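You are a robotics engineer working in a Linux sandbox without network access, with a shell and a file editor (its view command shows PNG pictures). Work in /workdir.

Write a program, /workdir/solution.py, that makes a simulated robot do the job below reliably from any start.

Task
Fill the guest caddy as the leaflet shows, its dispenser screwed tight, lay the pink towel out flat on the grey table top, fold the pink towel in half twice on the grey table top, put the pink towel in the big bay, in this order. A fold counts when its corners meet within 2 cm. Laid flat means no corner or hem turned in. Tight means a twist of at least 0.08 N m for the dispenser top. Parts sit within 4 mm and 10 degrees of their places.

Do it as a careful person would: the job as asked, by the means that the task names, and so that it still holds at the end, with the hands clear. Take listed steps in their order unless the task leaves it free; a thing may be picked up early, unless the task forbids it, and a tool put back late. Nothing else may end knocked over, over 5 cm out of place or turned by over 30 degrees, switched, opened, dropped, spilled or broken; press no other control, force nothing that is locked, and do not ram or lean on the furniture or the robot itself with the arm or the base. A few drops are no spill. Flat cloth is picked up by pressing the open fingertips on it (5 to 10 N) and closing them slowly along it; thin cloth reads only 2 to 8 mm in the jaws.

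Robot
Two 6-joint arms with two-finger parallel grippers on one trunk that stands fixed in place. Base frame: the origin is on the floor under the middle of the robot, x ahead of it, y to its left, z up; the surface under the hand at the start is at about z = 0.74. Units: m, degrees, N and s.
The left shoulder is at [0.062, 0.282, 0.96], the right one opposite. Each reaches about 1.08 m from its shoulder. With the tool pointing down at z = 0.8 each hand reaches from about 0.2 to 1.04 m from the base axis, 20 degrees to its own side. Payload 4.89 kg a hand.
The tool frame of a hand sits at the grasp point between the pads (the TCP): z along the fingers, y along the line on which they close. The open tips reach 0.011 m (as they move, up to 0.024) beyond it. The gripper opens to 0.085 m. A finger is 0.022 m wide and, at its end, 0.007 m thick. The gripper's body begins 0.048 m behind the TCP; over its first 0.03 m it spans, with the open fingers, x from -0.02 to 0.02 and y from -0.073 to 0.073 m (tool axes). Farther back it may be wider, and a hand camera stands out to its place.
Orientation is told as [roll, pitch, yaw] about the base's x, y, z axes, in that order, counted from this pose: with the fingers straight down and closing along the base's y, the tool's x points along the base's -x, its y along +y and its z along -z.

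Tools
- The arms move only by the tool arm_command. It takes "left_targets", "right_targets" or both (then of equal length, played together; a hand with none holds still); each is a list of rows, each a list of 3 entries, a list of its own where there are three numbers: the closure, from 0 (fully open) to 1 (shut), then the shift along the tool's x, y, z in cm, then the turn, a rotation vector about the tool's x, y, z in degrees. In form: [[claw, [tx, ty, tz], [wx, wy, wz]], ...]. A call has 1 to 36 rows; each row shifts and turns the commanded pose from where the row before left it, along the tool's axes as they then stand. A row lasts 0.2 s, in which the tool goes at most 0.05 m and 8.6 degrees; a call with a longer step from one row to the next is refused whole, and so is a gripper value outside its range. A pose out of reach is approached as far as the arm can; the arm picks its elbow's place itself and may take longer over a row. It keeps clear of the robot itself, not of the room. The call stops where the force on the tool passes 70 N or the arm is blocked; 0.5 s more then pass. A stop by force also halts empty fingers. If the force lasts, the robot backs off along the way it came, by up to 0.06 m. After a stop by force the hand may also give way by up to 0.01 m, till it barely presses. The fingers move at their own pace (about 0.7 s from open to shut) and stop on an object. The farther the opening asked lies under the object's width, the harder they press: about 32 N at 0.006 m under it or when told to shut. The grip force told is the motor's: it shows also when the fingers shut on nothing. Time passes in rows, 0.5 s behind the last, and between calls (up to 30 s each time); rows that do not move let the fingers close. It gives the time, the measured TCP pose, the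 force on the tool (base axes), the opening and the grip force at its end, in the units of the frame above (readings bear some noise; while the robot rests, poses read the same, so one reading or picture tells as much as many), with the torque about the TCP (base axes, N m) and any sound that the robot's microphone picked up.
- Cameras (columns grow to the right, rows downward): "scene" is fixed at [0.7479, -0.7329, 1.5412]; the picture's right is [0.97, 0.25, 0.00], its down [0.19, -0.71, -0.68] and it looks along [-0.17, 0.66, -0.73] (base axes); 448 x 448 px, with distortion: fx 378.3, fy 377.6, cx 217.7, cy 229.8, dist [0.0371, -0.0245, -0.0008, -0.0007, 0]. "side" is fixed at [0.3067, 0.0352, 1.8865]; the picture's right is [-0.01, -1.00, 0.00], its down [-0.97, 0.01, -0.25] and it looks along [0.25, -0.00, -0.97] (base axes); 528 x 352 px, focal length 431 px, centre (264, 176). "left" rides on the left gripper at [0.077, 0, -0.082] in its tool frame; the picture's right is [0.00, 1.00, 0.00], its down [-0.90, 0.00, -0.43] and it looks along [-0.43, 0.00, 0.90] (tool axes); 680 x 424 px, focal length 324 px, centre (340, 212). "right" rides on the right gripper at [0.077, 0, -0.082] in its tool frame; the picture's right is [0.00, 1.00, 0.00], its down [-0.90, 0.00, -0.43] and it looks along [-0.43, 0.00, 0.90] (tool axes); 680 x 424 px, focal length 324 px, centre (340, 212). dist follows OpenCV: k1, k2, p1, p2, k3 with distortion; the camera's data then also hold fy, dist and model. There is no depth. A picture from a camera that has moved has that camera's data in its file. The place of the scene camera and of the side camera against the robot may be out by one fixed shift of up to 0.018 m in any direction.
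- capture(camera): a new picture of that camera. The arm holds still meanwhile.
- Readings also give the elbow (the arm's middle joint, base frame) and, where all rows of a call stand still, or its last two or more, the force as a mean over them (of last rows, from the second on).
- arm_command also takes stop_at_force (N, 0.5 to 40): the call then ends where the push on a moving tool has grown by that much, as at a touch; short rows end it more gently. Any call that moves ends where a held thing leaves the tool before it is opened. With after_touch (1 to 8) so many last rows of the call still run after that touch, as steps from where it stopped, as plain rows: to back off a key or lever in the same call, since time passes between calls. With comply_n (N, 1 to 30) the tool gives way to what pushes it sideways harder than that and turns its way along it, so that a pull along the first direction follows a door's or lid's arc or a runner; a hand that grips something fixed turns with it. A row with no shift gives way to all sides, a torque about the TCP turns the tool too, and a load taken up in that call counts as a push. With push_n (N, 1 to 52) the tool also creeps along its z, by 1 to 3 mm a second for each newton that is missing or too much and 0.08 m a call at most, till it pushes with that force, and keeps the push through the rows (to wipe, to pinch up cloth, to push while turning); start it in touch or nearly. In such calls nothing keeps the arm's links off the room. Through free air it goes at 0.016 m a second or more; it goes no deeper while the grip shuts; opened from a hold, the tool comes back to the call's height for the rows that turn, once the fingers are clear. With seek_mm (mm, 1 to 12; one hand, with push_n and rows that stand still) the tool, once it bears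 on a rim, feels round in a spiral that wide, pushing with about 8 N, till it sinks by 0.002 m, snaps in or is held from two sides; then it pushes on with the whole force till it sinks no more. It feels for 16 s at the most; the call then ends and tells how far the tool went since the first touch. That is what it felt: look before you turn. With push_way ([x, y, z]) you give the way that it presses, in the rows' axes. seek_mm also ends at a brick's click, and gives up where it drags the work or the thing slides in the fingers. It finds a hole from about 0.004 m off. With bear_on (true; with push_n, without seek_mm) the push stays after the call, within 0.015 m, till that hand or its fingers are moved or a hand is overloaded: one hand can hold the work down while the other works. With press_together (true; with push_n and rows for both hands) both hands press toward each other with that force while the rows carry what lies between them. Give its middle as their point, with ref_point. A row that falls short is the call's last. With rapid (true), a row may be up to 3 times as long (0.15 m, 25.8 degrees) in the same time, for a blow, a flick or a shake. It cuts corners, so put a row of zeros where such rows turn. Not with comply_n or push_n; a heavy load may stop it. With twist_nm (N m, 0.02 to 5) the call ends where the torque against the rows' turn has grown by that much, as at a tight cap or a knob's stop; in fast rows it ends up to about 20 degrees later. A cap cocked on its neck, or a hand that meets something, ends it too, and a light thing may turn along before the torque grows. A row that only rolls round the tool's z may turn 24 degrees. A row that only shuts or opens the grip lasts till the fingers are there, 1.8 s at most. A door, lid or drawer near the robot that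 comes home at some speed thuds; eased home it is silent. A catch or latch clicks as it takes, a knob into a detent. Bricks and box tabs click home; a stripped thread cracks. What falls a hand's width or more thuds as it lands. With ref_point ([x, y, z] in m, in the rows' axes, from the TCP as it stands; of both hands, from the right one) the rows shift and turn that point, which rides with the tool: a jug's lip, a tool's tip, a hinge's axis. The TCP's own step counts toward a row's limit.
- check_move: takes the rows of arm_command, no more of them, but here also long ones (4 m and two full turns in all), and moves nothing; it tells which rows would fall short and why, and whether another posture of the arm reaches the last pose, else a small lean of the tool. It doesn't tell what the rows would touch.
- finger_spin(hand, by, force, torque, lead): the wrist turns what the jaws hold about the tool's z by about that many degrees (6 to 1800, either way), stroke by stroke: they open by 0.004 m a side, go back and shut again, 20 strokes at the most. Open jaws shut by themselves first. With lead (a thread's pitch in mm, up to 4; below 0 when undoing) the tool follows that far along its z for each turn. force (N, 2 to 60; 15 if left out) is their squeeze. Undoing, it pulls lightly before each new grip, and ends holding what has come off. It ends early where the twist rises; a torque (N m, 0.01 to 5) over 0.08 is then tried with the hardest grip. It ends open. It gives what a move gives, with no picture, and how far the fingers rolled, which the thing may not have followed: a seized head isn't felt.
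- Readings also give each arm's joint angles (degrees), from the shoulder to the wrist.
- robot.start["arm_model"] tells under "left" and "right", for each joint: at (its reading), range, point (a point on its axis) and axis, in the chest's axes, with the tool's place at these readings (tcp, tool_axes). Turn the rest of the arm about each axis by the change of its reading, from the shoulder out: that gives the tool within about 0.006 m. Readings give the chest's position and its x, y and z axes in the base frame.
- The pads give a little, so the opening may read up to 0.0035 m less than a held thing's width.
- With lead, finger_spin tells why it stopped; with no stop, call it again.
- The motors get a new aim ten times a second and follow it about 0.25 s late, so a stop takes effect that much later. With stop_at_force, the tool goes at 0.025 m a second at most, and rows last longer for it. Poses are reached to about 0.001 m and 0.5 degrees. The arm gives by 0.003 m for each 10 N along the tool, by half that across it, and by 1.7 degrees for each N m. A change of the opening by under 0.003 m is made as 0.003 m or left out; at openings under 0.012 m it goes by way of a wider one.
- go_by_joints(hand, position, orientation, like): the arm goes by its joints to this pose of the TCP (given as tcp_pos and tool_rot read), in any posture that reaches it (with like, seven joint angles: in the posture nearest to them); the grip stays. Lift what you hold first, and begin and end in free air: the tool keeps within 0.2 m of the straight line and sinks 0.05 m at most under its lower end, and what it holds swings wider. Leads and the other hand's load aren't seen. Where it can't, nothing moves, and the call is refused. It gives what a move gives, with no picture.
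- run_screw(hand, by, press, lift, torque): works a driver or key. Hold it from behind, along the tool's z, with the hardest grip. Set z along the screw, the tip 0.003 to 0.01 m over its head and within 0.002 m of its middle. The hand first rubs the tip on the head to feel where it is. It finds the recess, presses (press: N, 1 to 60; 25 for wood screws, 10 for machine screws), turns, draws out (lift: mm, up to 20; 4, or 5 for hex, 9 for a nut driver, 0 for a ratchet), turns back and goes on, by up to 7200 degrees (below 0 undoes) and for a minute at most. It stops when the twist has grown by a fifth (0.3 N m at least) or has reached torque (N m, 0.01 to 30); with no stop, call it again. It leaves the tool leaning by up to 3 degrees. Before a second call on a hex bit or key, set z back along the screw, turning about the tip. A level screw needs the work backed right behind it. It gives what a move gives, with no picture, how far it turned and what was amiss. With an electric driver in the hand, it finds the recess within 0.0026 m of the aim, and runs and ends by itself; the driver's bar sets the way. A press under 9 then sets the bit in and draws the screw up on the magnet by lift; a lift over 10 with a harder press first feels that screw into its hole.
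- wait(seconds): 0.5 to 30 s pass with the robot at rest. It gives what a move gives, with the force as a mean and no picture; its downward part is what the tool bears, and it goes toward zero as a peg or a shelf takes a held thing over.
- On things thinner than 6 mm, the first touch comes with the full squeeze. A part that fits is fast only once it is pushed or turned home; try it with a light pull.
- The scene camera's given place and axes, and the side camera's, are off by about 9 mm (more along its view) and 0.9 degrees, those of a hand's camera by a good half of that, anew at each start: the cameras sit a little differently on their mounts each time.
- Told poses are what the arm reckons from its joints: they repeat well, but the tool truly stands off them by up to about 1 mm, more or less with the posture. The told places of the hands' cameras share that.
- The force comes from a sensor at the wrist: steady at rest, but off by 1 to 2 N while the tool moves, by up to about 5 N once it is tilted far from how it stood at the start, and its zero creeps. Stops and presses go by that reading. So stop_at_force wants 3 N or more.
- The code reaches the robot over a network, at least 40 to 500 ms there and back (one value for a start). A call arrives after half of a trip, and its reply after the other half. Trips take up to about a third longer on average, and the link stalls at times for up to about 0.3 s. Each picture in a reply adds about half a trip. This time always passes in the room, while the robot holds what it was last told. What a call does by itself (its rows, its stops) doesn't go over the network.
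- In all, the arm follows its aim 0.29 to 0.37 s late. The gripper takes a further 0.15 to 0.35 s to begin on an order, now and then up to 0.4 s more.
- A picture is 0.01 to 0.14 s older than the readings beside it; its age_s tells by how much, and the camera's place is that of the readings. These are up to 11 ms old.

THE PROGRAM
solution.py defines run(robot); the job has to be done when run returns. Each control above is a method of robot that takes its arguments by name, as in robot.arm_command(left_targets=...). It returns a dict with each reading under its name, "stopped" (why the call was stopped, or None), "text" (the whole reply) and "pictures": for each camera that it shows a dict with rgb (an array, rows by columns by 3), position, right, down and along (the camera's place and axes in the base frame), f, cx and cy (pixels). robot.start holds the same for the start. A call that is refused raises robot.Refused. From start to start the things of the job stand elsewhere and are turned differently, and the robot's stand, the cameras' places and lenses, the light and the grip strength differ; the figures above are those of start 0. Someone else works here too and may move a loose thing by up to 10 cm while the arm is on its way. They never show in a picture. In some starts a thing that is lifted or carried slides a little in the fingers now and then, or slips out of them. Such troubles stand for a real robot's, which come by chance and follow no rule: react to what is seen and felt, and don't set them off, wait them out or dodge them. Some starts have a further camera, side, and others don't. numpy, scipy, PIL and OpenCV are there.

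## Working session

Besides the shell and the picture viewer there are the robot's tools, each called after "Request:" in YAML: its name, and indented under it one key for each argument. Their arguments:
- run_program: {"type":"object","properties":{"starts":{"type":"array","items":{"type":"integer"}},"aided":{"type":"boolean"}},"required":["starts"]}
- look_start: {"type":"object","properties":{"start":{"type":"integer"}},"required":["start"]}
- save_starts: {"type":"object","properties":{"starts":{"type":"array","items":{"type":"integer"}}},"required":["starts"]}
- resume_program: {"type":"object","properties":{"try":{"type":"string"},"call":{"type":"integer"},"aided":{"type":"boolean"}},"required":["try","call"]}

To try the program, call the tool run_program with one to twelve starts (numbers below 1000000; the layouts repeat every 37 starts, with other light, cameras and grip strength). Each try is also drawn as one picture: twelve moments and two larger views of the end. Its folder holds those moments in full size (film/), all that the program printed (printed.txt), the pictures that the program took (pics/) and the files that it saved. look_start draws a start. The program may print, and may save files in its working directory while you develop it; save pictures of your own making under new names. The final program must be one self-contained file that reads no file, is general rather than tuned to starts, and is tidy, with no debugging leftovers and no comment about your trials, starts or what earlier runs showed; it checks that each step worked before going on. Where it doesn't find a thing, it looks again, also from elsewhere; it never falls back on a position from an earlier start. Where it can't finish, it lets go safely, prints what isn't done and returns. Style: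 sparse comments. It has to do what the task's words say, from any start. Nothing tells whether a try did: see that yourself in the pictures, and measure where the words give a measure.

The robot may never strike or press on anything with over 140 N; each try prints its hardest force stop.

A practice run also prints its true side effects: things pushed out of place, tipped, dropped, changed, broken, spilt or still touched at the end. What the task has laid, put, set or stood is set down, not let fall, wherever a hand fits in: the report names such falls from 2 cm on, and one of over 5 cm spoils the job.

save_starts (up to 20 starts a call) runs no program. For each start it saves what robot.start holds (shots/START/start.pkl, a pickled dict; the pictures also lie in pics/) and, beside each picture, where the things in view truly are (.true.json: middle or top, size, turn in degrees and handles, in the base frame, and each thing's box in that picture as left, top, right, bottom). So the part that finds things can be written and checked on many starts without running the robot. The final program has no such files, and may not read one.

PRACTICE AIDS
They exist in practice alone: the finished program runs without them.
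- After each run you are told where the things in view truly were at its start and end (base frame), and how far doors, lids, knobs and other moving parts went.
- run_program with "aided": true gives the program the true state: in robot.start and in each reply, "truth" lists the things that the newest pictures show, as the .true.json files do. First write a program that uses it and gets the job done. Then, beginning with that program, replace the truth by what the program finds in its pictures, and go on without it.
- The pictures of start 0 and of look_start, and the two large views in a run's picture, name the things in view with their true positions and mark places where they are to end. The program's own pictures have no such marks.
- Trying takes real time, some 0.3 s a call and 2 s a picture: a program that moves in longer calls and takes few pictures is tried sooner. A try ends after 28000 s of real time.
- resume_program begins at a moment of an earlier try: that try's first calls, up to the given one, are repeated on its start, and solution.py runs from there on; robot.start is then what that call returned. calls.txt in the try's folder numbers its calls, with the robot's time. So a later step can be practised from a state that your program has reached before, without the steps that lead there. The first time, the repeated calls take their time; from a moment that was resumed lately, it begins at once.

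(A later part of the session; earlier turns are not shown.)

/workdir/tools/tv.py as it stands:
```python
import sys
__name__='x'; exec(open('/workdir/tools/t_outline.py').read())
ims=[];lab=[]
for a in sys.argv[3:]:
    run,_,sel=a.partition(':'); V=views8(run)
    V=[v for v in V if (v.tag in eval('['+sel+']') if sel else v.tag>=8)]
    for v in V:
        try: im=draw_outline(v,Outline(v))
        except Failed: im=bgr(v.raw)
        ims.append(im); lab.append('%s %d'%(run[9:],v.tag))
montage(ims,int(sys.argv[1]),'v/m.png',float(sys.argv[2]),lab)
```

View /workdir/v/m.png

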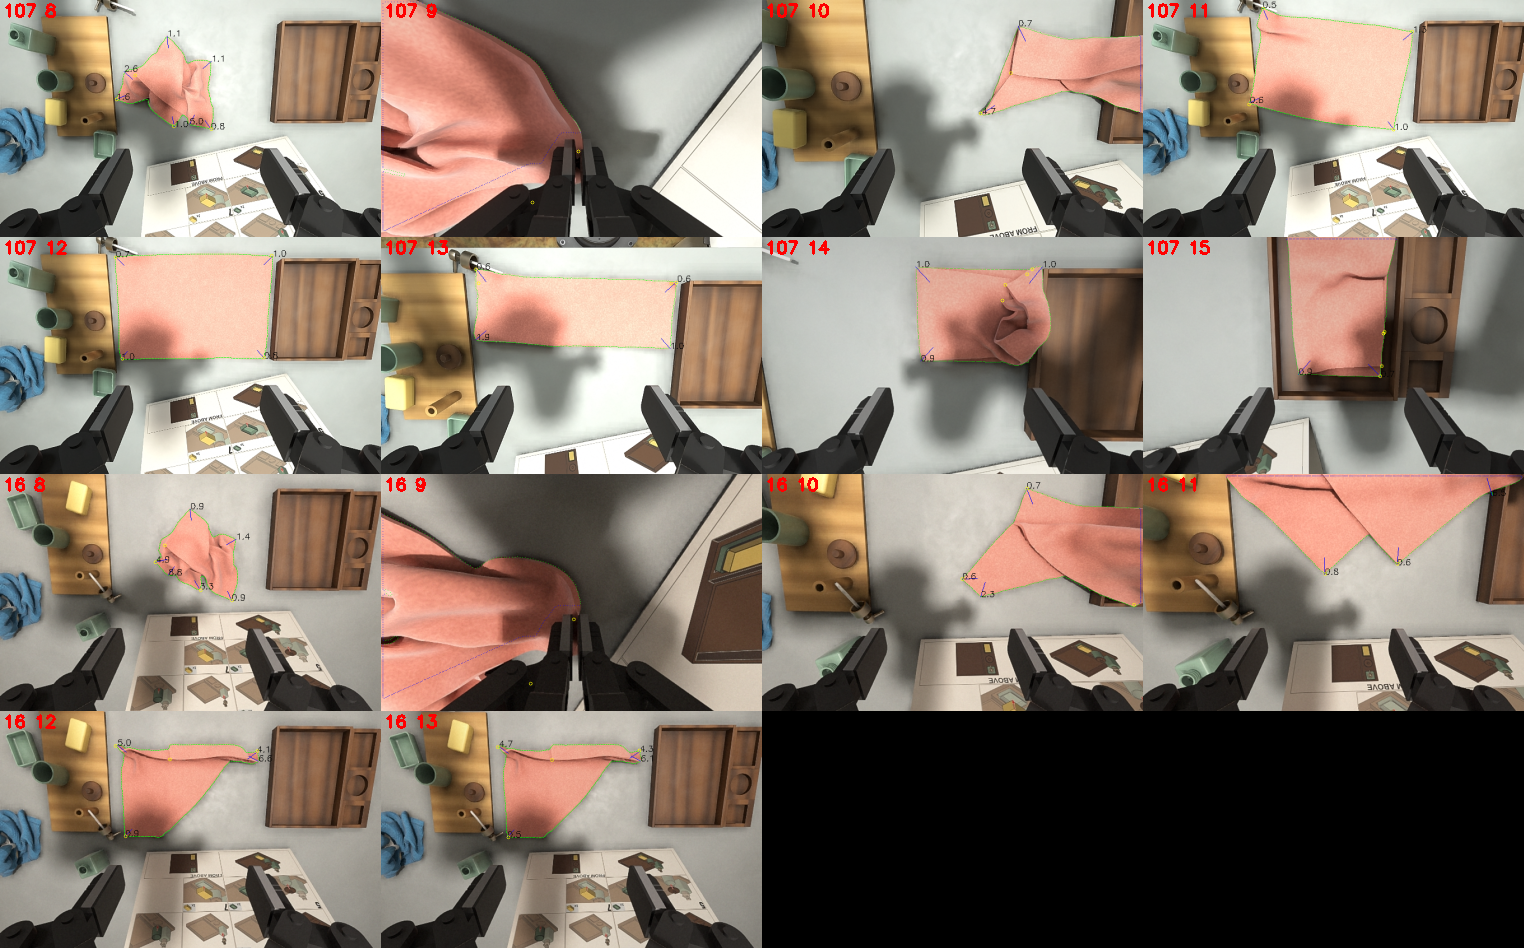

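```bash
cd /workdir; for s in 54 17 70 165; do echo == $s; head -1 runs/013_start$s/log.txt | cut -c1-250; grep -v "carry\|pic \|lever\|press\|stretch" runs/013_start$s/log.txt | cut -c1-150 | awk 'NR>3' | tail -26; done; python tools/tv.py 5 0.45 013_start54:14,15,16,17,18,19,20 013_start17:12,13,14,15,16,17,18,19 013_start70:10,11,12,13,14 2>&1 | tail -1
```

```text
== 54
   0 54 {'edge': 0, 'open': 0.042, 'tilt': 3, 'rounds': 8, 'limit': 200, 'shake1': 1, 'shake2': 0, 'arch': 0.42, 'f1': 'across', 'f2': 'across', 'open2': 0.045, 'f3': 'spine', 'open3': 0.055, 'press3': 9}
 125 pinch r off [ 0.6  0.2 -5.7] yaw -10 F [-0.0,0.7,7.5] gap 4.1 
 132 diagonal 0.480 -1.000
 132   Tp [[0.479,-0.095,0.844],[0.539,0.064,1.01],[0.591,-0.273,0.843],[0.544,-0.427,1.007]] 0.420 1.029 sides [0.238,0.38,0.23,0.376]
 143   T [[0.57,-0.079,0.748],[0.44,0.066,0.761],[0.631,-0.256,0.743],[0.397,-0.397,0.743]] 0.600 0.780 sides [0.195,0.375,0.273,0.362]
 143   O [0.542,-0.142] -0.1 [0.176,0.457] area 0.374 cut  [0.632,-0.257]:0.7 [0.571,-0.077]:0.4
 143 flap 1
 158 pinch r off [ 0.3  0.7 -5.7] yaw 78 F [-1.5,0.3,7.6] gap 4.8 
 164 edge length 0.367
 164   Tp [[0.326,0.028,0.784],[0.338,0.008,1.008],[0.338,-0.366,1.014],[0.322,-0.383,0.78]] 0.210 1.027 sides [0.225,0.374,0.235,0.411]
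 175   T [[0.388,0.025,0.743],[0.661,0.021,0.743],[0.664,-0.381,0.743],[0.395,-0.392,0.743]] 0.990 0.748 sides [0.273,0.402,0.269,0.417]
 175   O [0.524,-0.182] 0.8 [0.281,0.42] area 1.027 whole FLAT [0.392,-0.393]:0.9 [0.664,-0.384]:1.2 [0.661,0.021]:1.4 [0.39,0.026]:0.6
 192 pinch l off [ 0.5  0.3 -2.4] yaw -90 F [0.8,-0.5,7.3] gap 6.0 
 192 pinch r off [ 0.   0.9 -2.5] yaw 90 F [-0.9,0.2,7.4] gap 4.3 
 194   Tp [[0.406,0.025,0.743],[0.544,0.015,0.815],[0.539,-0.384,0.827],[0.42,-0.393,0.743]] 0.560 0.839 sides [0.156,0.399,0.146,0.418]
 197   Tp [[0.403,0.024,0.743],[0.447,0.017,0.749],[0.435,-0.388,0.75],[0.429,-0.391,0.743]] 0.460 0.769 sides [0.045,0.405,0.01,0.416]
 205   T [[0.4,0.018,0.743],[0.365,0.017,0.743],[0.398,-0.393,0.747],[0.432,-0.392,0.743]] 0.550 0.758 sides [0.035,0.411,0.034,0.411]
 205   O [0.458,-0.185] 4.0 [0.157,0.423] area 0.556 whole  [0.397,-0.39]:1.4 [0.549,-0.385]:2.0 [0.523,0.03]:1.2 [0.369,0.019]:0.8
 221 pinch r off [ 1.   1.4 -4.1] yaw 4 F [0.8,0.2,8.8] gap 6.5 
 224   Tp [[0.399,0.004,0.743],[0.365,0.002,0.743],[0.399,-0.218,0.918],[0.383,-0.234,0.749]] 0.370 0.918 sides [0.034,0.283,0.171,0.239]
 228   Tp [[0.398,0.008,0.743],[0.364,0.006,0.743],[0.393,-0.047,0.787],[0.381,-0.167,0.758]] 0.290 0.787 sides [0.034,0.075,0.124,0.176]
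 234   T [[0.398,0.007,0.743],[0.364,0.006,0.743],[0.37,0.01,0.749],[0.381,-0.168,0.756]] 0.300 0.781 sides [0.034,0.009,0.178,0.176]
 234   O [0.442,-0.108] 2.7 [0.167,0.248] area 0.309 whole  [0.407,-0.235]:1.3 [0.527,-0.188]:1.6 [0.52,0.02]:1.3 [0.366,0.011]:1.3
 250 pinch l off [ 0.9  0.5 -8.6] yaw 3 F [0.0,-0.1,9.3] gap 7.2 
 253   Tp [[0.39,-0.085,0.743],[0.367,-0.032,0.743],[0.368,-0.021,0.747],[0.358,-0.097,0.84]] 0.110 0.982 sides [0.058,0.012,0.121,0.103]
 268   T [[0.523,0.132,0.755],[0.477,0.082,0.749],[0.538,0.072,0.749],[0.542,0.222,0.761]] 0.240 0.823 sides [0.068,0.062,0.151,0.092]
 268   O [0.517,0.097] 18.8 [0.198,0.225] area 0.263 whole  [0.56,-0.003]:2.5 [0.597,0.005]:1.4 [0.618,0.09]:2.5 [0.396,0.163]:2.6
== 17
   0 17 {'edge': 0, 'open': 0.042, 'tilt': 0, 'rounds': 8, 'limit': 200, 'shake1': 0, 'shake2': 0, 'arch': 0.42, 'f1': 'across', 'f2': 'across', 'open2': 0.045, 'f3': 'short', 'open3': 0.083, 'press3': 9}
 200 trailing [0.562,-0.227,0.743] 3.324 0.413
 207   Tp [[0.509,-0.4,0.893],[0.622,-0.32,0.776],[0.548,-0.427,1.008],[0.534,-0.349,1.244]] 0.150 1.256 sides [0.181,0.266,0.249,0.356]
 207   Tp [[0.476,-0.307,0.887],[0.629,-0.319,0.774],[0.538,-0.399,1.001],[0.535,-0.348,1.245]] 0.160 1.257 sides [0.191,0.257,0.249,0.365]
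 218   T [[0.592,0.036,0.743],[0.592,-0.214,0.777],[0.478,0.128,0.761],[0.531,0.083,1.004]] 0.250 1.022 sides [0.252,0.361,0.253,0.272]
 218   O [0.556,-0.039] 0.2 [0.124,0.36] area 0.304 cut  [0.597,-0.216]:2.5
 218 trailing [0.597,-0.216,0.743] 2.455 0.408
 225   Tp [[0.522,-0.465,0.919],[0.604,-0.342,0.792],[0.511,-0.377,1.0],[0.542,-0.345,1.241]] 0.160 1.272 sides [0.195,0.231,0.245,0.344]
 225   Tp [[0.47,-0.318,0.917],[0.565,-0.322,0.792],[0.572,-0.364,0.999],[0.542,-0.345,1.242]] 0.130 1.272 sides [0.157,0.211,0.246,0.334]
 235   T [[0.526,-0.099,0.744],[0.559,-0.209,0.748],[0.494,0.02,0.773],[0.538,0.089,1.002]] 0.320 1.026 sides [0.115,0.239,0.243,0.319]
 235   O [0.555,-0.035] 3.2 [0.174,0.352] area 0.451 cut  [0.559,-0.211]:0.9 [0.639,-0.199]:1.5
 235 trailing [0.559,-0.211,0.743] 0.922 0.402
 246 pinch r off [ 0.6  0.7 -2.6] yaw -36 F [0.8,0.7,7.5] gap 1.3 
 253   T [[0.525,-0.097,0.744],[0.562,-0.201,0.751],[0.471,0.05,0.762],[0.538,0.089,1.002]] 0.320 1.026 sides [0.111,0.267,0.252,0.318]
 253   O [0.557,-0.034] 3.0 [0.173,0.345] area 0.446 cut  [0.564,-0.205]:2.1 [0.641,-0.197]:1.5
 268 pinch r off [-0.   1.4 -2.9] yaw 52 F [-0.4,1.2,7.4] gap 7.6 
 275 diagonal 0.445 1.000
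 275   Tp [[0.517,-0.309,0.899],[0.485,-0.417,0.975],[0.545,-0.087,0.795],[0.536,0.042,1.012]] 0.210 1.036 sides [0.136,0.381,0.253,0.369]
 288   T [[0.495,-0.294,0.743],[0.454,-0.416,0.752],[0.647,-0.056,0.749],[0.439,0.041,0.771]] 0.680 0.792 sides [0.129,0.408,0.231,0.341]
 288   O [0.552,-0.186] 0.3 [0.194,0.461] area 0.460 cut  [0.649,-0.054]:0.8
 288 flap -1
 304 pinch r off [ 1.   0.4 -5.1] yaw 80 F [0.8,0.5,7.0] gap 5.7 
 311 edge length 0.235
 311   Tp [[0.716,-0.178,0.746],[0.567,-0.278,0.743],[0.763,-0.318,1.033],[0.739,-0.068,1.006]] 0.330 1.033 sides [0.179,0.352,0.253,0.283]
 324   T [[0.653,-0.162,0.75],[0.5,-0.249,0.743],[0.453,-0.253,0.75],[0.543,-0.035,0.753]] 0.510 0.776 sides [0.176,0.048,0.236,0.168]
 324   O [0.536,-0.141] -11.7 [0.244,0.275] area 0.536 whole  [0.398,-0.253]:0.8 [0.62,-0.282]:0.9 [0.463,0.013]:0.9
 324 END the towel could not be laid flat
== 70
   0 70 {'edge': 0, 'open': 0.042, 'tilt': 3, 'rounds': 8, 'limit': 200, 'shake1': 0, 'shake2': 1, 'arch': 0.42, 'f1': 'bisector', 'f2': 'across', 'open2': 0.06, 'f3': 'short', 'open3': 0.065, 'press3': 9}
  58   Tp [[0.616,-0.22,0.775],[0.606,-0.389,0.889],[0.597,-0.279,1.26],[0.608,-0.232,1.002]] 0.100 1.260 sides [0.204,0.387,0.262,0.227]
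  68   T [[0.629,-0.173,0.743],[0.653,-0.122,0.753],[0.601,0.144,1.024],[0.603,0.11,0.772]] 0.270 1.024 sides [0.057,0.383,0.254,0.286]
  68   O [0.585,-0.001] -1.4 [0.143,0.34] area 0.352 cut  [0.51,-0.134]:1.1 [0.628,-0.173]:0.7
  68 trailing [0.628,-0.173,0.743] 0.704 0.411
  82 pinch r off [ 0.8  1.5 -4.4] yaw 28 F [-0.9,1.6,7.4] gap 6.8 
  89 diagonal 0.475 1.000
  89   Tp [[0.598,-0.37,1.015],[0.628,-0.226,0.859],[0.604,0.107,1.035],[0.606,-0.046,0.813]] 0.220 1.035 sides [0.214,0.377,0.27,0.382]
 100   T [[0.49,-0.352,0.747],[0.644,-0.206,0.745],[0.5,0.107,0.786],[0.676,-0.029,0.745]] 0.580 0.791 sides [0.212,0.347,0.226,0.373]
 100   O [0.591,-0.106] -0.2 [0.167,0.446] area 0.370 cut  [0.644,-0.206]:0.7 [0.676,-0.026]:0.7
 100 flap 1
 116 pinch r off [-0.4  0.7 -6. ] yaw 81 F [-1.2,0.1,7.2] gap 7.6 
 124 edge length 0.347
 124   Tp [[0.371,-0.345,0.776],[0.395,-0.308,1.004],[0.396,0.035,1.03],[0.424,0.05,0.757]] 0.110 1.030 sides [0.232,0.344,0.275,0.399]
 124   Tp [[0.427,-0.343,0.782],[0.394,-0.306,1.003],[0.397,0.035,1.03],[0.449,0.057,0.763]] 0.220 1.030 sides [0.226,0.342,0.273,0.401]
 138   T [[0.45,-0.34,0.76],[0.716,-0.32,0.743],[0.708,0.054,0.743],[0.453,0.07,0.743]] 0.930 0.765 sides [0.267,0.374,0.256,0.41]
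 138   O [0.569,-0.135] 1.9 [0.285,0.419] area 0.962 whole  [0.437,-0.351]:1.4 [0.716,-0.323]:1.0 [0.452,0.072]:0.8
 155 pinch l off [ 0.3 -0.8 -4.2] yaw 35 F [0.2,-1.8,7.4] gap 6.8 
 155 pinch r off [ 1.   0.9 -3.9] yaw -36 F [-1.1,0.5,6.6] gap 0.0 
 162   T [[0.441,-0.323,0.747],[0.711,-0.325,0.743],[0.706,0.05,0.743],[0.449,0.072,0.743]] 0.940 0.771 sides [0.27,0.375,0.258,0.395]
 162   O [0.568,-0.13] 1.4 [0.281,0.416] area 0.970 whole  [0.435,-0.327]:1.1 [0.711,-0.328]:1.1 [0.445,0.075]:1.2
 211 pinch l off [ 1.9 -0.5 -3.9] yaw 39 F [0.6,-1.3,7.1] gap 6.4 
 211 pinch r off [ 1.  -0.6 -0.8] yaw -50 F [0.4,-0.6,5.1] gap 44.4 
 214 FAILED the towel was lost or caught (None)
 228   T [[0.551,0.06,0.745],[0.649,-0.195,0.743],[0.602,0.023,0.753],[0.578,0.003,0.796]] 0.330 0.800 sides [0.273,0.223,0.053,0.081]
 228   O [0.618,-0.056] 28.1 [0.162,0.293] area 0.334 whole  [0.648,-0.197]:0.9 [0.758,-0.146]:0.8 [0.627,0.096]:2.4 [0.496,0.009]:1.0
 228 END the towel could not be laid flat
== 165
   0 165 {'edge': 0, 'open': 0.042, 'tilt': 3, 'rounds': 8, 'limit': 200, 'shake1': 0, 'shake2': 0, 'arch': 0.42, 'f1': 'bisector', 'f2': 'across', 'open2': 0.045, 'f3': 'short', 'open3': 0.083, 'press3': 14}
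  81   T [[0.574,-0.187,0.743],[0.43,-0.101,0.743],[0.537,0.087,1.008],[0.605,0.118,0.784]] 0.330 1.020 sides [0.168,0.342,0.236,0.309]
  81   O [0.509,-0.03] -2.9 [0.19,0.311] area 0.392 cut  [0.599,-0.153]:2.4 [0.409,-0.092]:2.8
  81 trailing [0.599,-0.153,0.743] 2.439 0.363
  88   Tp [[0.56,-0.32,0.769],[0.451,-0.354,0.876],[0.538,-0.34,1.25],[0.482,-0.26,1.033]] 0.100 1.259 sides [0.156,0.384,0.238,0.282]
  88   Tp [[0.535,-0.268,0.773],[0.472,-0.303,0.881],[0.539,-0.34,1.251],[0.485,-0.3,1.026]] 0.090 1.260 sides [0.13,0.378,0.235,0.26]
  99   T [[0.507,-0.2,0.744],[0.526,-0.159,0.753],[0.537,0.088,1.009],[0.511,0.108,0.782]] 0.290 1.020 sides [0.046,0.356,0.229,0.31]
  99   O [0.551,-0.037] -1.3 [0.165,0.323] area 0.345 cut  [0.465,-0.17]:1.7 [0.507,-0.199]:0.5 [0.601,-0.134]:0.6
  99 trailing [0.507,-0.199,0.743] 0.499 0.393
 114 pinch r off [ 1.   0.4 -3. ] yaw 10 F [-0.5,0.2,7.5] gap 0.0 
 120   T [[0.505,-0.193,0.743],[0.52,-0.15,0.755],[0.537,0.088,1.009],[0.509,0.107,0.782]] 0.280 1.020 sides [0.047,0.348,0.23,0.303]
 120   O [0.552,-0.033] -2.2 [0.167,0.317] area 0.333 cut  [0.463,-0.162]:1.4 [0.504,-0.19]:0.5 [0.599,-0.129]:0.5
 131 pinch r off [ 0.5  0.7 -3.8] yaw 8 F [-0.0,0.9,7.6] gap 1.7 
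 136   T [[0.507,-0.207,0.743],[0.513,-0.152,0.757],[0.538,0.088,1.009],[0.514,0.111,0.781]] 0.290 1.020 sides [0.057,0.349,0.23,0.32]
 136   O [0.551,-0.04] -1.5 [0.16,0.331] area 0.339 cut  [0.468,-0.173]:2.3 [0.507,-0.207]:1.2 [0.596,-0.136]:0.6
 155 pinch r off [ 0.4  2.  -6.2] yaw 8 F [0.1,0.7,7.2] gap 6.4 
 162 diagonal 0.478 1.000
 162   Tp [[0.54,-0.421,1.018],[0.586,-0.269,0.855],[0.537,0.059,1.019],[0.57,-0.083,0.836]] 0.240 1.031 sides [0.228,0.37,0.234,0.385]
 174   T [[0.434,-0.401,0.751],[0.61,-0.243,0.745],[0.437,0.059,0.769],[0.629,-0.073,0.746]] 0.560 0.791 sides [0.237,0.349,0.234,0.382]
 174   O [0.541,-0.159] -0.6 [0.174,0.458] area 0.417 cut  [0.61,-0.244]:0.7 [0.631,-0.071]:0.8
 174 flap 1
 192 pinch r off [-0.3  0.5 -6. ] yaw 82 F [-1.8,-0.1,7.5] gap 5.9 
 198 edge length 0.360
 198   Tp [[0.329,-0.401,0.775],[0.332,-0.364,1.018],[0.333,-0.001,1.016],[0.38,0.005,0.789]] 0.160 1.031 sides [0.246,0.363,0.232,0.409]
 211   T [[0.389,-0.383,0.743],[0.659,-0.375,0.743],[0.665,0.01,0.769],[0.43,0.029,0.743]] 0.900 0.782 sides [0.27,0.386,0.237,0.414]
 211   O [0.524,-0.18] -1.2 [0.282,0.416] area 0.945 whole  [0.386,-0.385]:1.0 [0.661,-0.379]:1.0 [0.43,0.031]:0.8
 211 END the towel could not be laid flat
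```

View /workdir/v/m.png

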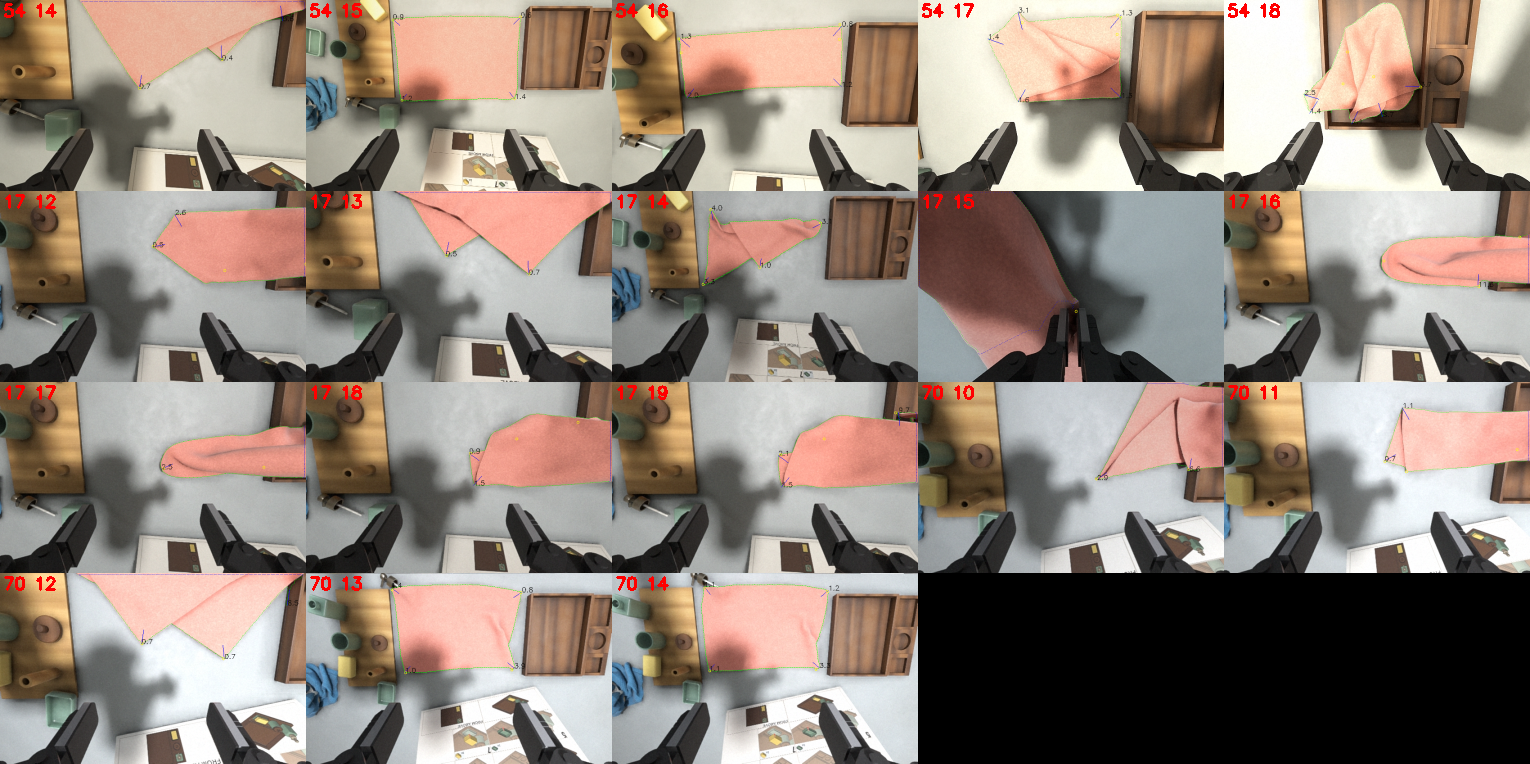

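```bash
cd /workdir; cat src/e_room.py src/f_job.py src/i_run.py
```

```text
def gripper_cloud(gap):
    """Points on the outside of a gripper with its camera and wrist, in tool axes."""
    tip, y = tip_reach(gap), gap / 2
    heights = vec(0, 6, 13, 21, 29, 37, 44, 51, 60) / 1000
    outer = y + np.interp(heights, [0, 0.018, 0.037, 0.048], [0.0075, 0.011, 0.02, 0.033])
    points = [(x * (1 + 6 * h), s * b, tip - h) for h, o in zip(heights, outer) for b in (y, (y + o) / 2, o)
              for x in (-0.011, 0, 0.011) for s in (-1, 1)]
    points += [(x, b, -0.048) for x in (-0.02, 0, 0.02) for b in np.linspace(-y - 0.03, y + 0.03, 9)]
    points += [(x, b, z) for x in (-0.02, 0.02) for b in (-0.07, 0.07) for z in (-0.062, -0.08)]
    points += [(x, b, z) for x in (0.055, 0.08, 0.105) for b in (-0.025, 0, 0.025) for z in (-0.068, -0.105)]
    return np.vstack([points] + [ring(r, z, n=14) for r, z in ((0.04, -0.078), (0.045, -0.12), (0.05, -0.17), (0.06, -0.24))])


class Room:
    """What is known to stand on the table."""

    def __init__(self):
        self.caddy = self.board = self.leaflet = None
        self.parts = {}
        self.cells = lattice((0.1, -1.0), (1.1, 0.6), 0.005)
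        self.cloth = np.zeros(self.cells.shape[:2], np.float32)

    def map_cloth(self, views):
        self.cloth[:] = 0
        for colour, top in (('pink', 0.04), ('blue', 0.11)):
            mask = np.uint8(colour_map(views, colour, self.cells, TABLE + 0.012) > 0.45)
            inside = cv2.distanceTransform(mask, cv2.DIST_L2, 3) * 0.005
            self.cloth = np.maximum(self.cloth, np.minimum(top, inside * (0.4 + 8 * top)))

    def solids(self, skip=None):
        fixed = [(WALLS, self.caddy), (BOARD, self.board), (POST, self.board), (EASEL, self.leaflet)]
        return [s for s in fixed if s[1]] + [(SHAPES[n], p) for n, p in self.parts.items() if n != skip]

    def near(self, name, p):
        """The things close to p that may hide the part there."""
        return [(s, q) for s, q in self.solids(name) if s not in (EASEL, BOARD) and s.distance(q.inverse()(p[None])) < 0.029]

    def clearance(self, points, skip=None):
        """The least distance of the points from anything; cloth counts as soft."""
        heap = sample(self.cloth, ((points[:, :2] - self.cells[0, 0]) / 0.005)[:, ::-1])
        soft = np.where(heap > 0.003, 0.006 + 0.25 * (points[:, 2] - TABLE - heap), 1)
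        soft = np.maximum(soft, points[:, 2] - TABLE - heap)
        return min([points[:, 2].min() - TABLE, soft.min()]
                   + [shape.distance(pose.inverse()(points)) for shape, pose in self.solids(skip)])

    def goal(self, name):
        """Where a part belongs."""
        if name in WELL_X:
            return self.caddy @ Pose([WELL_X[name], WELL_Y, FLOOR])
        under, height = SEATS[name]
        return Pose(at(self.parts[under].p, TABLE + FLOOR + height), rz(self.parts[under].yaw) if name == 'soap' else np.eye(3))

    def in_bay(self, name):
        p = self.caddy.inverse()(self.parts[name](0, 0, MIDDLE[name]))
        return abs(p[0]) < 0.125 and abs(p[1] - BAY_Y) < 0.09


SEATS = {'pump': ('bottle', 0.085), 'lid': ('jar', 0.0526), 'soap': ('holder', 0.003)}
SAME_AFTER = {'bottle': 90, 'pump': 45, 'jar': 30, 'lid': 30, 'holder': 180, 'soap': 180}
# Where the jaws may close: middle, bearings of the closing line, width, how far the tips may pass the middle, cost.
ROUND, SQUARE, ACROSS, ALONG = range(0, 360, 15), range(0, 360, 90), (90, 270), (0, 180)
GRIPS = {
    'bottle': [((0, 0, 0.058), SQUARE, 0.05, (0.016, 0.006), 0), ((0, 0, 0.042), SQUARE, 0.05, (0.014,), 0.1),
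               ((0, 0, 0.0865), ROUND, 0.0238, (0.004,), 2)],
    'pump': [((0, 0, 0.0083), ROUND, 0.0318, (0.009, 0.005), 0), ((0, 0, 0.037), ROUND, 0.0192, (0.005,), 2.5)],
    'jar': [((0, 0, 0.04), ROUND, 0.054, (0.012, 0), 0)],
    'lid': [((0, 0, 0.021), ROUND, 0.0146, (0.0045,), 0)],
    'holder': [((x, 0, 0.016), ACROSS, 0.0556, (0.009, 0.0035), 40 * abs(x)) for x in (0, -0.012, 0.012, -0.024, 0.024)]
              + [((0, y, 0.016), ACROSS, 0.003, (0.007,), 3) for y in (-0.0263, 0.0263)],
    'soap': [((x, 0, 0.02), ACROSS, 0.0428, (0.011, 0.004, -0.002), 40 * abs(x)) for x in (0, -0.01, 0.01, -0.02, 0.02)]
            + [((0, 0, 0.02), ALONG, 0.0706, (0.011,), 2)],
}


class Grasp:
    """A hold on a part (the tool in the part's axes), and where the part is to go in it."""

    def __init__(self, hold, width, cost):
        self.hold, self.width, self.cost = hold, width, cost
        self.opening = self.goal = None


def grasps(hand, name, pose):
    back = pose.inverse()
    for middle, bearings, width, depths, cost in GRIPS[name]:
        for y in (pose.R @ heading(b) for b in bearings):
            if abs(y[2]) > 0.55:
                continue
            for lean in (0, -12, 12, -25, 25, -38, 38, -48, 48):
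                z = rot(y * lean) @ unit(y * y[2] - UP)
                R = np.c_[np.cross(y, z), y, z]
                turned = abs(wrap(yaw_of(R) - hand.swing(pose.p) / 2))
                for k, depth in enumerate(depths):
                    hold = back @ Pose(pose(middle) + z * (depth - tip_reach(width)), R)
                    yield Grasp(hold, width, cost + 0.5 * k + 0.025 * angle(z, -UP) + 2 * abs(y[2]) + (turned / 130) ** 2)


def tightness(clearance, enough):
    return 3 * max(0, 1 - clearance / enough) ** 2 + 20 * (clearance < 0.0005)


def plan_grasp(room, hand, other, name, goals, avoid=()):
    """The best hold that takes the part from where it is to one of the goals (pose, cost)."""
    pose, shape = room.parts[name], SHAPES[name]
    best, least = None, 30
    for g in sorted(grasps(hand, name, pose), key=lambda g: g.cost):
        if g.cost + min(extra for _, extra in goals) >= least:
            break
        start = pose @ g.hold
        options = []
        for goal, extra in goals:
            end = goal @ g.hold
            lean = angle(end.R[:, 2], -UP)
            if lean < 60:
                options.append((extra + 0.015 * lean + abs(wrap(yaw_of(end.R) - yaw_of(start.R))) / 300
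                                + (wrap(yaw_of(end.R) - hand.swing(end.p) / 2) / 130) ** 2, goal))
        options.sort(key=lambda o: o[0])
        cost = g.cost + sum(3 for a in avoid if angle(a.hold.R[:, 1], g.hold.R[:, 1]) % 160 < 20)
        if not options or cost + options[0][0] >= least:
            continue
        fits = []
        for spare in (0.016, 0.009):
            opening = min(max(g.width + spare, 0.02), 0.085)
            cloud = gripper_cloud(opening)
            own = shape.distance(g.hold(cloud))
            around = min(room.clearance(start(cloud), name), room.clearance(start(gripper_cloud(g.width)), name))
            fits.append((tightness(around, 0.007) + tightness(own, 0.003) + 60 * (0.016 - spare), opening))
        extra, g.opening = min(fits)
        cost += extra
        if cost + options[0][0] >= least or not (hand.reaches(start) and hand.reaches(start + 0.1 * UP)):
            continue
        for extra, goal in options:
            end = goal @ g.hold
            if cost + extra >= least:
                break
            extra += tightness(min(room.clearance(end(gripper_cloud(g.width + w)), name) for w in (0, 0.008)), 0.003)
            apart = norm((end(0, 0, -0.24) - other)[:2]) > 0.24
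            if cost + extra < least and apart and hand.reaches(end) and hand.reaches(end + 0.08 * UP):
                best, least, g.goal = g, cost + extra, goal
    if best:
        best.cost = least
    return best


ORDER = ('bottle', 'pump', 'jar', 'lid', 'holder', 'soap')
SURE = {'bottle': 0.42, 'pump': 0.4, 'jar': 0.55, 'lid': 0.42, 'holder': 0.5, 'soap': 0.55}
FLAT = (1e-5, 1e-3, 1e-3)


def aimed(target, R, distance):
    """The tool pose with these axes whose camera looks at the target."""
    return Pose(target - R @ CAMERA(0, 0, distance), R)


class Job:
    """Looking and moving, for all the steps."""

    def __init__(self, robot):
        self.robot, self.body, self.room = robot, Body(robot), Room()
        self.left, self.right = self.body.left, self.body.right

    def look(self, hand):
        reply = self.robot.capture(camera=hand.side)
        keep(self, hand, reply)  #D
        return View(reply['pictures'][hand.side], hand.mount, hand.pose, hand.gap)

    def other(self, hand):
        return self.left if hand is self.right else self.right

    def rest(self, hand):
        """Where a hand waits while the other one works."""
        y = self.room.caddy.p[1] + (0.22 if hand is self.left else -0.72)
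        return Pose([max(self.room.caddy.p[0] - 0.03, 0.45), y, 1.02], tool())

    def route(self, hand, goal, claw=None):
        """Way points up, across and down to a pose, as low as is safe."""
        cloud, skip = gripper_cloud(max(hand.gap, 0.0852 * (1 - (hand.claw if claw is None else claw)))), None
        if hand.held:
            skip, grip = hand.held
            cloud = np.vstack([cloud, grip(SHAPES[skip].points[::2])])
        steps = hand.sweep(hand.pose, goal, np.linspace(0, 1, 13))
        far = norm((goal.p - hand.p)[:2]) > 0.12
        for level in np.arange(min(hand.p[2], goal.p[2]), 1.2, 0.015):
            way = [Pose(at(q.p, max(q.p[2], level)), q.R) for q in steps]
            if all(self.room.clearance(q(cloud), skip) > 0.014 and (not far or q(cloud)[:, 2].min() > TABLE + 0.07) for q in way[1:-1]):
                break
        return [(q.p, q.R, claw) for q in (way[0], way[4], way[8], way[12], goal)]

    def move(self, goals):
        """Take one or both hands to poses; an idle hand that is not at its rest goes there."""
        for hand in (self.left, self.right):
            if hand not in goals and norm(hand.p - self.rest(hand).p) > 0.02 and not hand.held:
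                goals[hand] = (self.rest(hand), 0.0)
        stop = self.body.play({hand: self.route(hand, *goal) for hand, goal in goals.items()})
        if stop:
            raise Failed(f'the arm stopped on its way ({stop})')

    def view(self, hand, target, distance=0.24, yaw=0.0):
        for pitch, more in ((10, 0), (22, 0), (-8, 0), (25, 0.08), (38, 0.08), (-22, 0.05)):
            pose = aimed(target, tool(yaw, pitch), distance + more)
            if hand.reaches(pose) and self.room.clearance(pose(gripper_cloud(0.085))) > 0.02:
                self.move({hand: (pose, 0.0)})
                return self.look(hand)
        return None

    def survey(self):
        """Find the caddy, the board and the leaflet, and fit each camera's mount on the first two."""
        room, hands = self.room, (self.left, self.right)
        views = {h: [] for h in hands}
        for x in (0.5, 0.62, 0.42):
            self.body.play({h: [(at(h.p, 1.1),), (vec(x, y, 1.14), tool(0, 18), 0.0)] for h, y in zip(hands, (0.25, -0.35))})
            for h in hands:
                views[h].append(self.look(h))
            room.caddy = find_slab(views[self.left], CADDY, (0.15, -0.1), (0.9, 0.6))
            room.board = find_slab(views[self.right], BOARD, (0.15, -0.8), (0.9, -0.05))
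            if room.caddy and room.board:
                break
        else:
            raise Failed('the caddy or the board is not to be seen')
        for yaw, ahead in ((65, 0.03), (0, 0.12), (-65, 0.03)):
            R = tool(yaw, 14)
            self.body.play({h: [(q.p, q.R)] for h, q in ((self.left, aimed(room.caddy(ahead, 0, 0) + heading(yaw) * 0.02, R, 0.42)),
                                                         (self.right, aimed(room.board(ahead, 0, 0), R, 0.42)))})
            for h in hands:
                views[h].append(self.look(h))
        room.caddy, room.board = (fit(shape, pose, views[h], (20, 12, 6, 4, 3, 2, 2), (0.01, 0.01) + FLAT + (3,), mount=h.mount)
                                  for h, shape, pose in zip(hands, (CADDY, BOARD), (room.caddy, room.board)))
        for h in hands:
            h.mount['known'] = True
            for v in views[h]:
                v.update()
        middle = (room.caddy.p + room.board.p)[:2] / 2
        room.leaflet = find_leaflet([views[h][k] for h in hands for k in (0, -2)], middle + (0.15, -0.1), middle + (0.35, 0.17))
        room.map_cloth(views[self.right] + views[self.left][:1])
        log('survey', room.caddy.p, room.caddy.yaw, support(CADDY, room.caddy, views[self.left]), room.board.p, support(BOARD, room.board, views[self.right]), room.leaflet and room.leaflet.p, [(h.mount['fix'].p * 1000).round(1).tolist() for h in hands])  #D
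        return views[self.right]

    def search(self, name, views, around, radius):
        """Find a part anywhere within the radius; returns whether it was found."""
        room, shape = self.room, SHAPES[name]
        cells = lattice(around[:2] - radius, around[:2] + radius, 0.004)
        heat = cv2.GaussianBlur(colour_map(views, shape.colour, cells, TABLE + (0.05 if name == 'jar' else 0.025)), (0, 0), 2.5 if name == 'pump' else 4)
        places = np.dstack([cells, np.zeros_like(heat)])
        heat[places[..., 0] < min(room.caddy.p[0], room.board.p[0]) - 0.21] = 0
        if room.leaflet:
            behind = room.leaflet.inverse()(places)
            heat[(behind[..., 0] > -0.01) & (np.abs(behind[..., 1]) < 0.22)] = 0
        taken = [(n, p(0, 0, MIDDLE[n])) for n, p in room.parts.items() if n != name]
        for _, p in taken:
            heat[np.linalg.norm(cells - p[:2], axis=2) < 0.028] = 0
        found = []
        for spot in peaks(heat, cells, 0.045, 0.08, 4 if name == 'soap' else 7):
            near = best_views(views, at(spot, TABLE + 0.02), 3)
            found += [(score, pose, near) for score, pose in guesses(name, spot, near)]
        best = (SURE[name], None)
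        for _, pose, near in sorted(found, key=lambda f: -f[0])[:5]:
            pose = fit(shape, pose, near, (7, 5, 3, 2), (0.01, 0.01, 0.005, 8, 8, 10))
            score = support(shape, pose, near)
            if score > best[0] and all(norm((pose(0, 0, MIDDLE[name]) - p)[:2]) > 0.025 for _, p in taken):
                best = (score, pose)
        if best[1]:
            room.parts[name] = best[1]
        log('search', name, best[0], best[1] and err(name, best[1]))  #D
        return best[1] is not None

    def refit(self, name, views, loose=(0.005, 0.005, 0.003, 4, 4, 6)):
        """Check a part's known pose against new pictures; returns whether they bear it out."""
        shape, old = SHAPES[name], self.room.parts[name]
        others = self.room.near(name, old(0, 0, MIDDLE[name]))
        pose = fit(shape, old, views, (8, 5, 3, 2), loose, others)
        score = min(support(shape, pose, [v], others) for v in views[-1:])
        log('refit', name, len(views), score, err(name, pose))  #D
        if score < 0.75 * SURE[name]:
            return False
        self.room.parts[name] = pose
        return True

    def track_caddy(self, view):
        room = self.room
        others = [(SHAPES[n], p) for n, p in room.parts.items() if norm(p.p - room.caddy.p) < 0.25]
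        pose = fit(CADDY, room.caddy, [view], (6, 4, 2), (0.003, 0.003) + FLAT + (1,), others)
        log('caddy', (pose.p - room.caddy.p)[:2] * 1000, pose.yaw, support(CADDY, pose, [view], others), err('caddy', pose))  #D
        room.caddy = pose


class Filling(Job):
    def fill(self):
        views = self.survey()
        for name in ('lid', 'soap', 'jar', 'holder', 'bottle', 'pump'):
            self.search(name, views, self.room.board.p, 0.34)
        for name in ORDER:
            self.install(name)

    def install(self, name):
        self.tried = []
        for _ in range(8):
            try:
                if self.advance(name):
                    return
            except Failed as trouble:
                print(f'{name}: {trouble}')
                log('FAILED', name, trouble)  #D
                self.back_off()
        raise Failed(f'the {name} could not be fitted')

    def back_off(self):
        for hand in (self.left, self.right):
            if hand.held:
                raise Failed('still holding')
            if hand.p[2] < 0.9:
                self.body.go(hand, (hand.p - 0.06 * hand.R[:, 2],), (at(hand.p - 0.06 * hand.R[:, 2], 0.93),))

    def advance(self, name):
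        """Bring a part one carry nearer to its place; returns whether it is there."""
        room = self.room
        hand, views = self.sight(name)
        pose = room.parts[name]
        stage = room.caddy(0, BAY_Y - 0.015, FLOOR)
        upright = [rz(room.caddy.yaw + a) for a in range(0, 360, SAME_AFTER[name])]
        goals = []
        if hand is self.left and (name == 'pump' or pose.tilt < 30):
            home = room.goal(name)
            goals += [(Pose(home.p, home.R @ rz(a)), 0) for a in range(0, 360, SAME_AFTER[name])]
        elif name != 'pump':
            goals += [(Pose(stage, R), 0) for R in upright]
        if pose.tilt > 30 and (hand is self.right or not room.in_bay(name)):
            for spin in (0, 180) if name == 'pump' else range(0, 360, 90):
                R = rz(room.caddy.yaw) @ rot([-103 if name == 'pump' else -90, 0, 0]) @ rz(spin)
                p = room.caddy(-0.03, BAY_Y, FLOOR) - R[:, 2] * (0 if name == 'pump' else MIDDLE[name])
                goals.append((Pose(at(p, stage[2] - (SHAPES[name].points @ R[2]).min()), R), 3))
        grasp = self.take(hand, name, goals, views)
        final = hand is self.left and norm(grasp.goal.p - room.goal(name).p) < 0.02
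        self.put(hand, name, grasp, final)
        if final and name == 'pump':
            self.screw()
        return final and self.confirm(name)

    def hand_for(self, name):
        p = self.room.parts[name].p
        return self.left if p[1] > self.room.caddy.p[1] - 0.14 else self.right

    def sight(self, name):
        """Look at a part from close by; returns the hand that is to take it, and its pictures."""
        room = self.room
        if name in room.parts:
            hand, spot = self.hand_for(name), room.parts[name](0, 0, MIDDLE[name])
            views = [self.view(hand, spot)]
            if views[0] and self.refit(name, views):
                return hand, views
            views = [v for v in views + [self.view(hand, spot, 0.36, a) for a in (40, -40)] if v]
            if self.search(name, views, spot, 0.2) and hand is self.hand_for(name):
                return hand, best_views(views, room.parts[name].p, 2)
        raise Failed('it is not to be seen')

    def take(self, hand, name, goals, views):
        room, shape = self.room, SHAPES[name]
        for _ in range(3):
            before = room.parts[name]
            grasp = plan_grasp(room, hand, self.rest(self.other(hand)).p, name, goals, self.tried)
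            if not grasp:
                raise Failed('no way to take it')
            start = before @ grasp.hold
            log('plan', name, hand.side, grasp.cost, 'w', grasp.width, grasp.opening, 'yaw', round(yaw_of(start.R)), 'lean', round(angle(start.R[:, 2], -UP)), 'goal tilt', round(grasp.goal.tilt))  #D
            back = tip_reach(grasp.opening) - start.inverse()(before(shape.points))[:, 2].min() + 0.025
            self.move({hand: (start + -min(back, 0.09) * start.R[:, 2], claw_for(grasp.opening))})
            views = views[-1:] + [self.look(hand)]
            if not self.refit(name, views):
                raise Failed('it is no longer there')
            if norm((room.parts[name] @ grasp.hold).p - start.p) < 0.006:
                break
        start = room.parts[name] @ grasp.hold
        z = start.R[:, 2]
        above = start.p - z * ((start.p - hand.p) @ z - 0.005)
        stop = self.body.go(hand, (above, start.R), (start.p,), step=0.005, stop_at_force=6)
        show(self.body, 'down', hand, start.p)  #D
        if stop and (start.p - hand.p) @ z > 0.005:
            self.tried.append(grasp)
            raise Failed('the fingers met something on the way down')
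        self.body.go(hand, (None, None, 1.0))
        show(self.body, 'shut', hand)  #D
        if not -0.005 < hand.gap - grasp.width < 0.005:
            self.tried.append(grasp)
            self.body.go(hand, (None, None, claw_for(grasp.opening)))
            raise Failed('the grip missed')
        grip = hand.pose.inverse() @ room.parts[name]
        hand.held = (name, grip + (0, (grasp.hold.inverse().p - grip.p)[1], 0))
        return grasp

    def feel_grip(self, hand, width):
        if hand.gap < width - 0.008:
            name, grip = hand.held
            self.room.parts[name], hand.held = hand.pose @ grip, None
            raise Failed('it slipped from the fingers')

    def put(self, hand, name, grasp, final):
        room, shape = self.room, SHAPES[name]
        goal = grasp.goal
        depth = {'pump': 0.068, 'lid': 0.008, 'soap': 0.02}.get(name, 0.01) if final else 0.003
        self.body.go(hand, (hand.p + 0.025 * UP,), step=0.02)
        show(self.body, 'lifted', hand)  #D
        self.feel_grip(hand, grasp.width)
        try:
            self.move({hand: (goal @ hand.held[1].inverse() + (depth + 0.025) * UP,)})
        finally:
            self.feel_grip(hand, grasp.width)
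        view = self.look(hand)
        carried = fit(shape, hand.pose @ hand.held[1], [view], (10, 6, 4, 2), (0.003, 0.0005, 0.002, 0.7, 4, 0.7), axes=hand.R)
        log('in hand', name, support(shape, carried, [view]), (hand.pose.inverse()(carried(0, 0, MIDDLE[name])) - hand.held[1](0, 0, MIDDLE[name])) * 1000, rotvec(hand.R.T @ carried.R @ hand.held[1].R.T).round(1), err(name, carried))  #D
        room.parts[name] = carried
        hand.held = (name, hand.pose.inverse() @ carried)
        if final:
            was = room.goal(name)
            self.track_caddy(view)
            if name in SEATS:
                self.refit(SEATS[name][0], [view], (0.002, 0.002, 0.0003, 0.3, 0.3, 2))
            goal = room.goal(name) @ was.inverse() @ goal
        end = goal @ hand.held[1].inverse()
        self.body.go(hand, (end.p + (depth + 0.006) * UP, end.R), step=0.02)
        sink = 0.008 if name == 'pump' and final else 0.002
        way = [(end.p + h * UP, end.R) for h in np.r_[np.arange(depth + 0.002, 0.008, -0.004), np.arange(0.006, -sink - 0.001, -0.002)]]
        self.body.go(hand, *way, stop_at_force=4)
        show(self.body, 'put ' + name, hand, end.p)  #D
        room.parts[name] = hand.pose @ hand.held[1]
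        if hand.p[2] - end.p[2] > 0.005 and final:
            self.body.go(hand, (None,), push_n=8, seek_mm=5)
            show(self.body, 'seek', hand, end.p); log(self.body.reply['text'][:300])  #D
        room.parts[name], hand.held = hand.pose @ hand.held[1], None
        self.body.go(hand, (None, None, claw_for(max(grasp.width + 0.01, 0.02))))
        self.body.go(hand, (hand.p - 0.05 * hand.R[:, 2],), step=0.025)

    def screw(self):
        hand, room = self.left, self.room
        for k in range(3):
            pose = room.parts['pump']
            view = self.view(hand, pose(0, 0, 0.01), 0.2)
            self.refit('pump', [view], (0.002, 0.002, 0.003, 3, 3, 10))
            pose = room.parts['pump']
            yaw = min((wrap(pose.yaw + a) for a in (0, 180)), key=lambda y: -y if y < 150 else 999)
            p = at(room.parts['bottle'].p, pose.p[2] + 0.002 + tip_reach(0.032))
            self.move({hand: (Pose(p + 0.05 * UP, tool(yaw)), claw_for(0.05))})
            self.body.go(hand, (p, tool(yaw)), step=0.005, stop_at_force=6)
            self.body.go(hand, (None, None, 1.0))
            show(self.body, 'regrip', hand, p)  #D
            for j in range(int((yaw + 170) // 60)):
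                reply = self.body.call('arm_command', left_targets=[[1.0, [0, 0, 0], [0, 0, 10]]] * 6, push_n=4, twist_nm=0.15)
                show(self.body, 'twist', hand); log('   ', hand.torque, hand.q, reply['text'][:200] if j == 0 or reply['stopped'] else '')  #D
                if reply['stopped']:
                    break
            turned = yaw_of(hand.R) - yaw
            room.parts['pump'] = Pose(pose.p, rz(turned) @ pose.R)
            self.body.go(hand, (None, None, claw_for(0.05)))
            self.body.go(hand, (hand.p + 0.06 * UP,))
            if reply['stopped']:
                break

    def confirm(self, name):
        view = self.view(self.left, self.room.parts[name](0, 0, MIDDLE[name]), 0.22)
        self.track_caddy(view)
        self.refit(name, [view], (0.003, 0.003, 0.002, 3, 3, 4))
        pose, goal = self.room.parts[name], self.room.goal(name)
        log('confirm', name, (pose.p - goal.p) * 1000, pose.tilt, pose.yaw, TRUTH.get(NAMES[name]))  #D
        return True


class Whole(Filling, Towel):
    pass


def run(robot):
    job = Whole(robot)
    job.fill()
```

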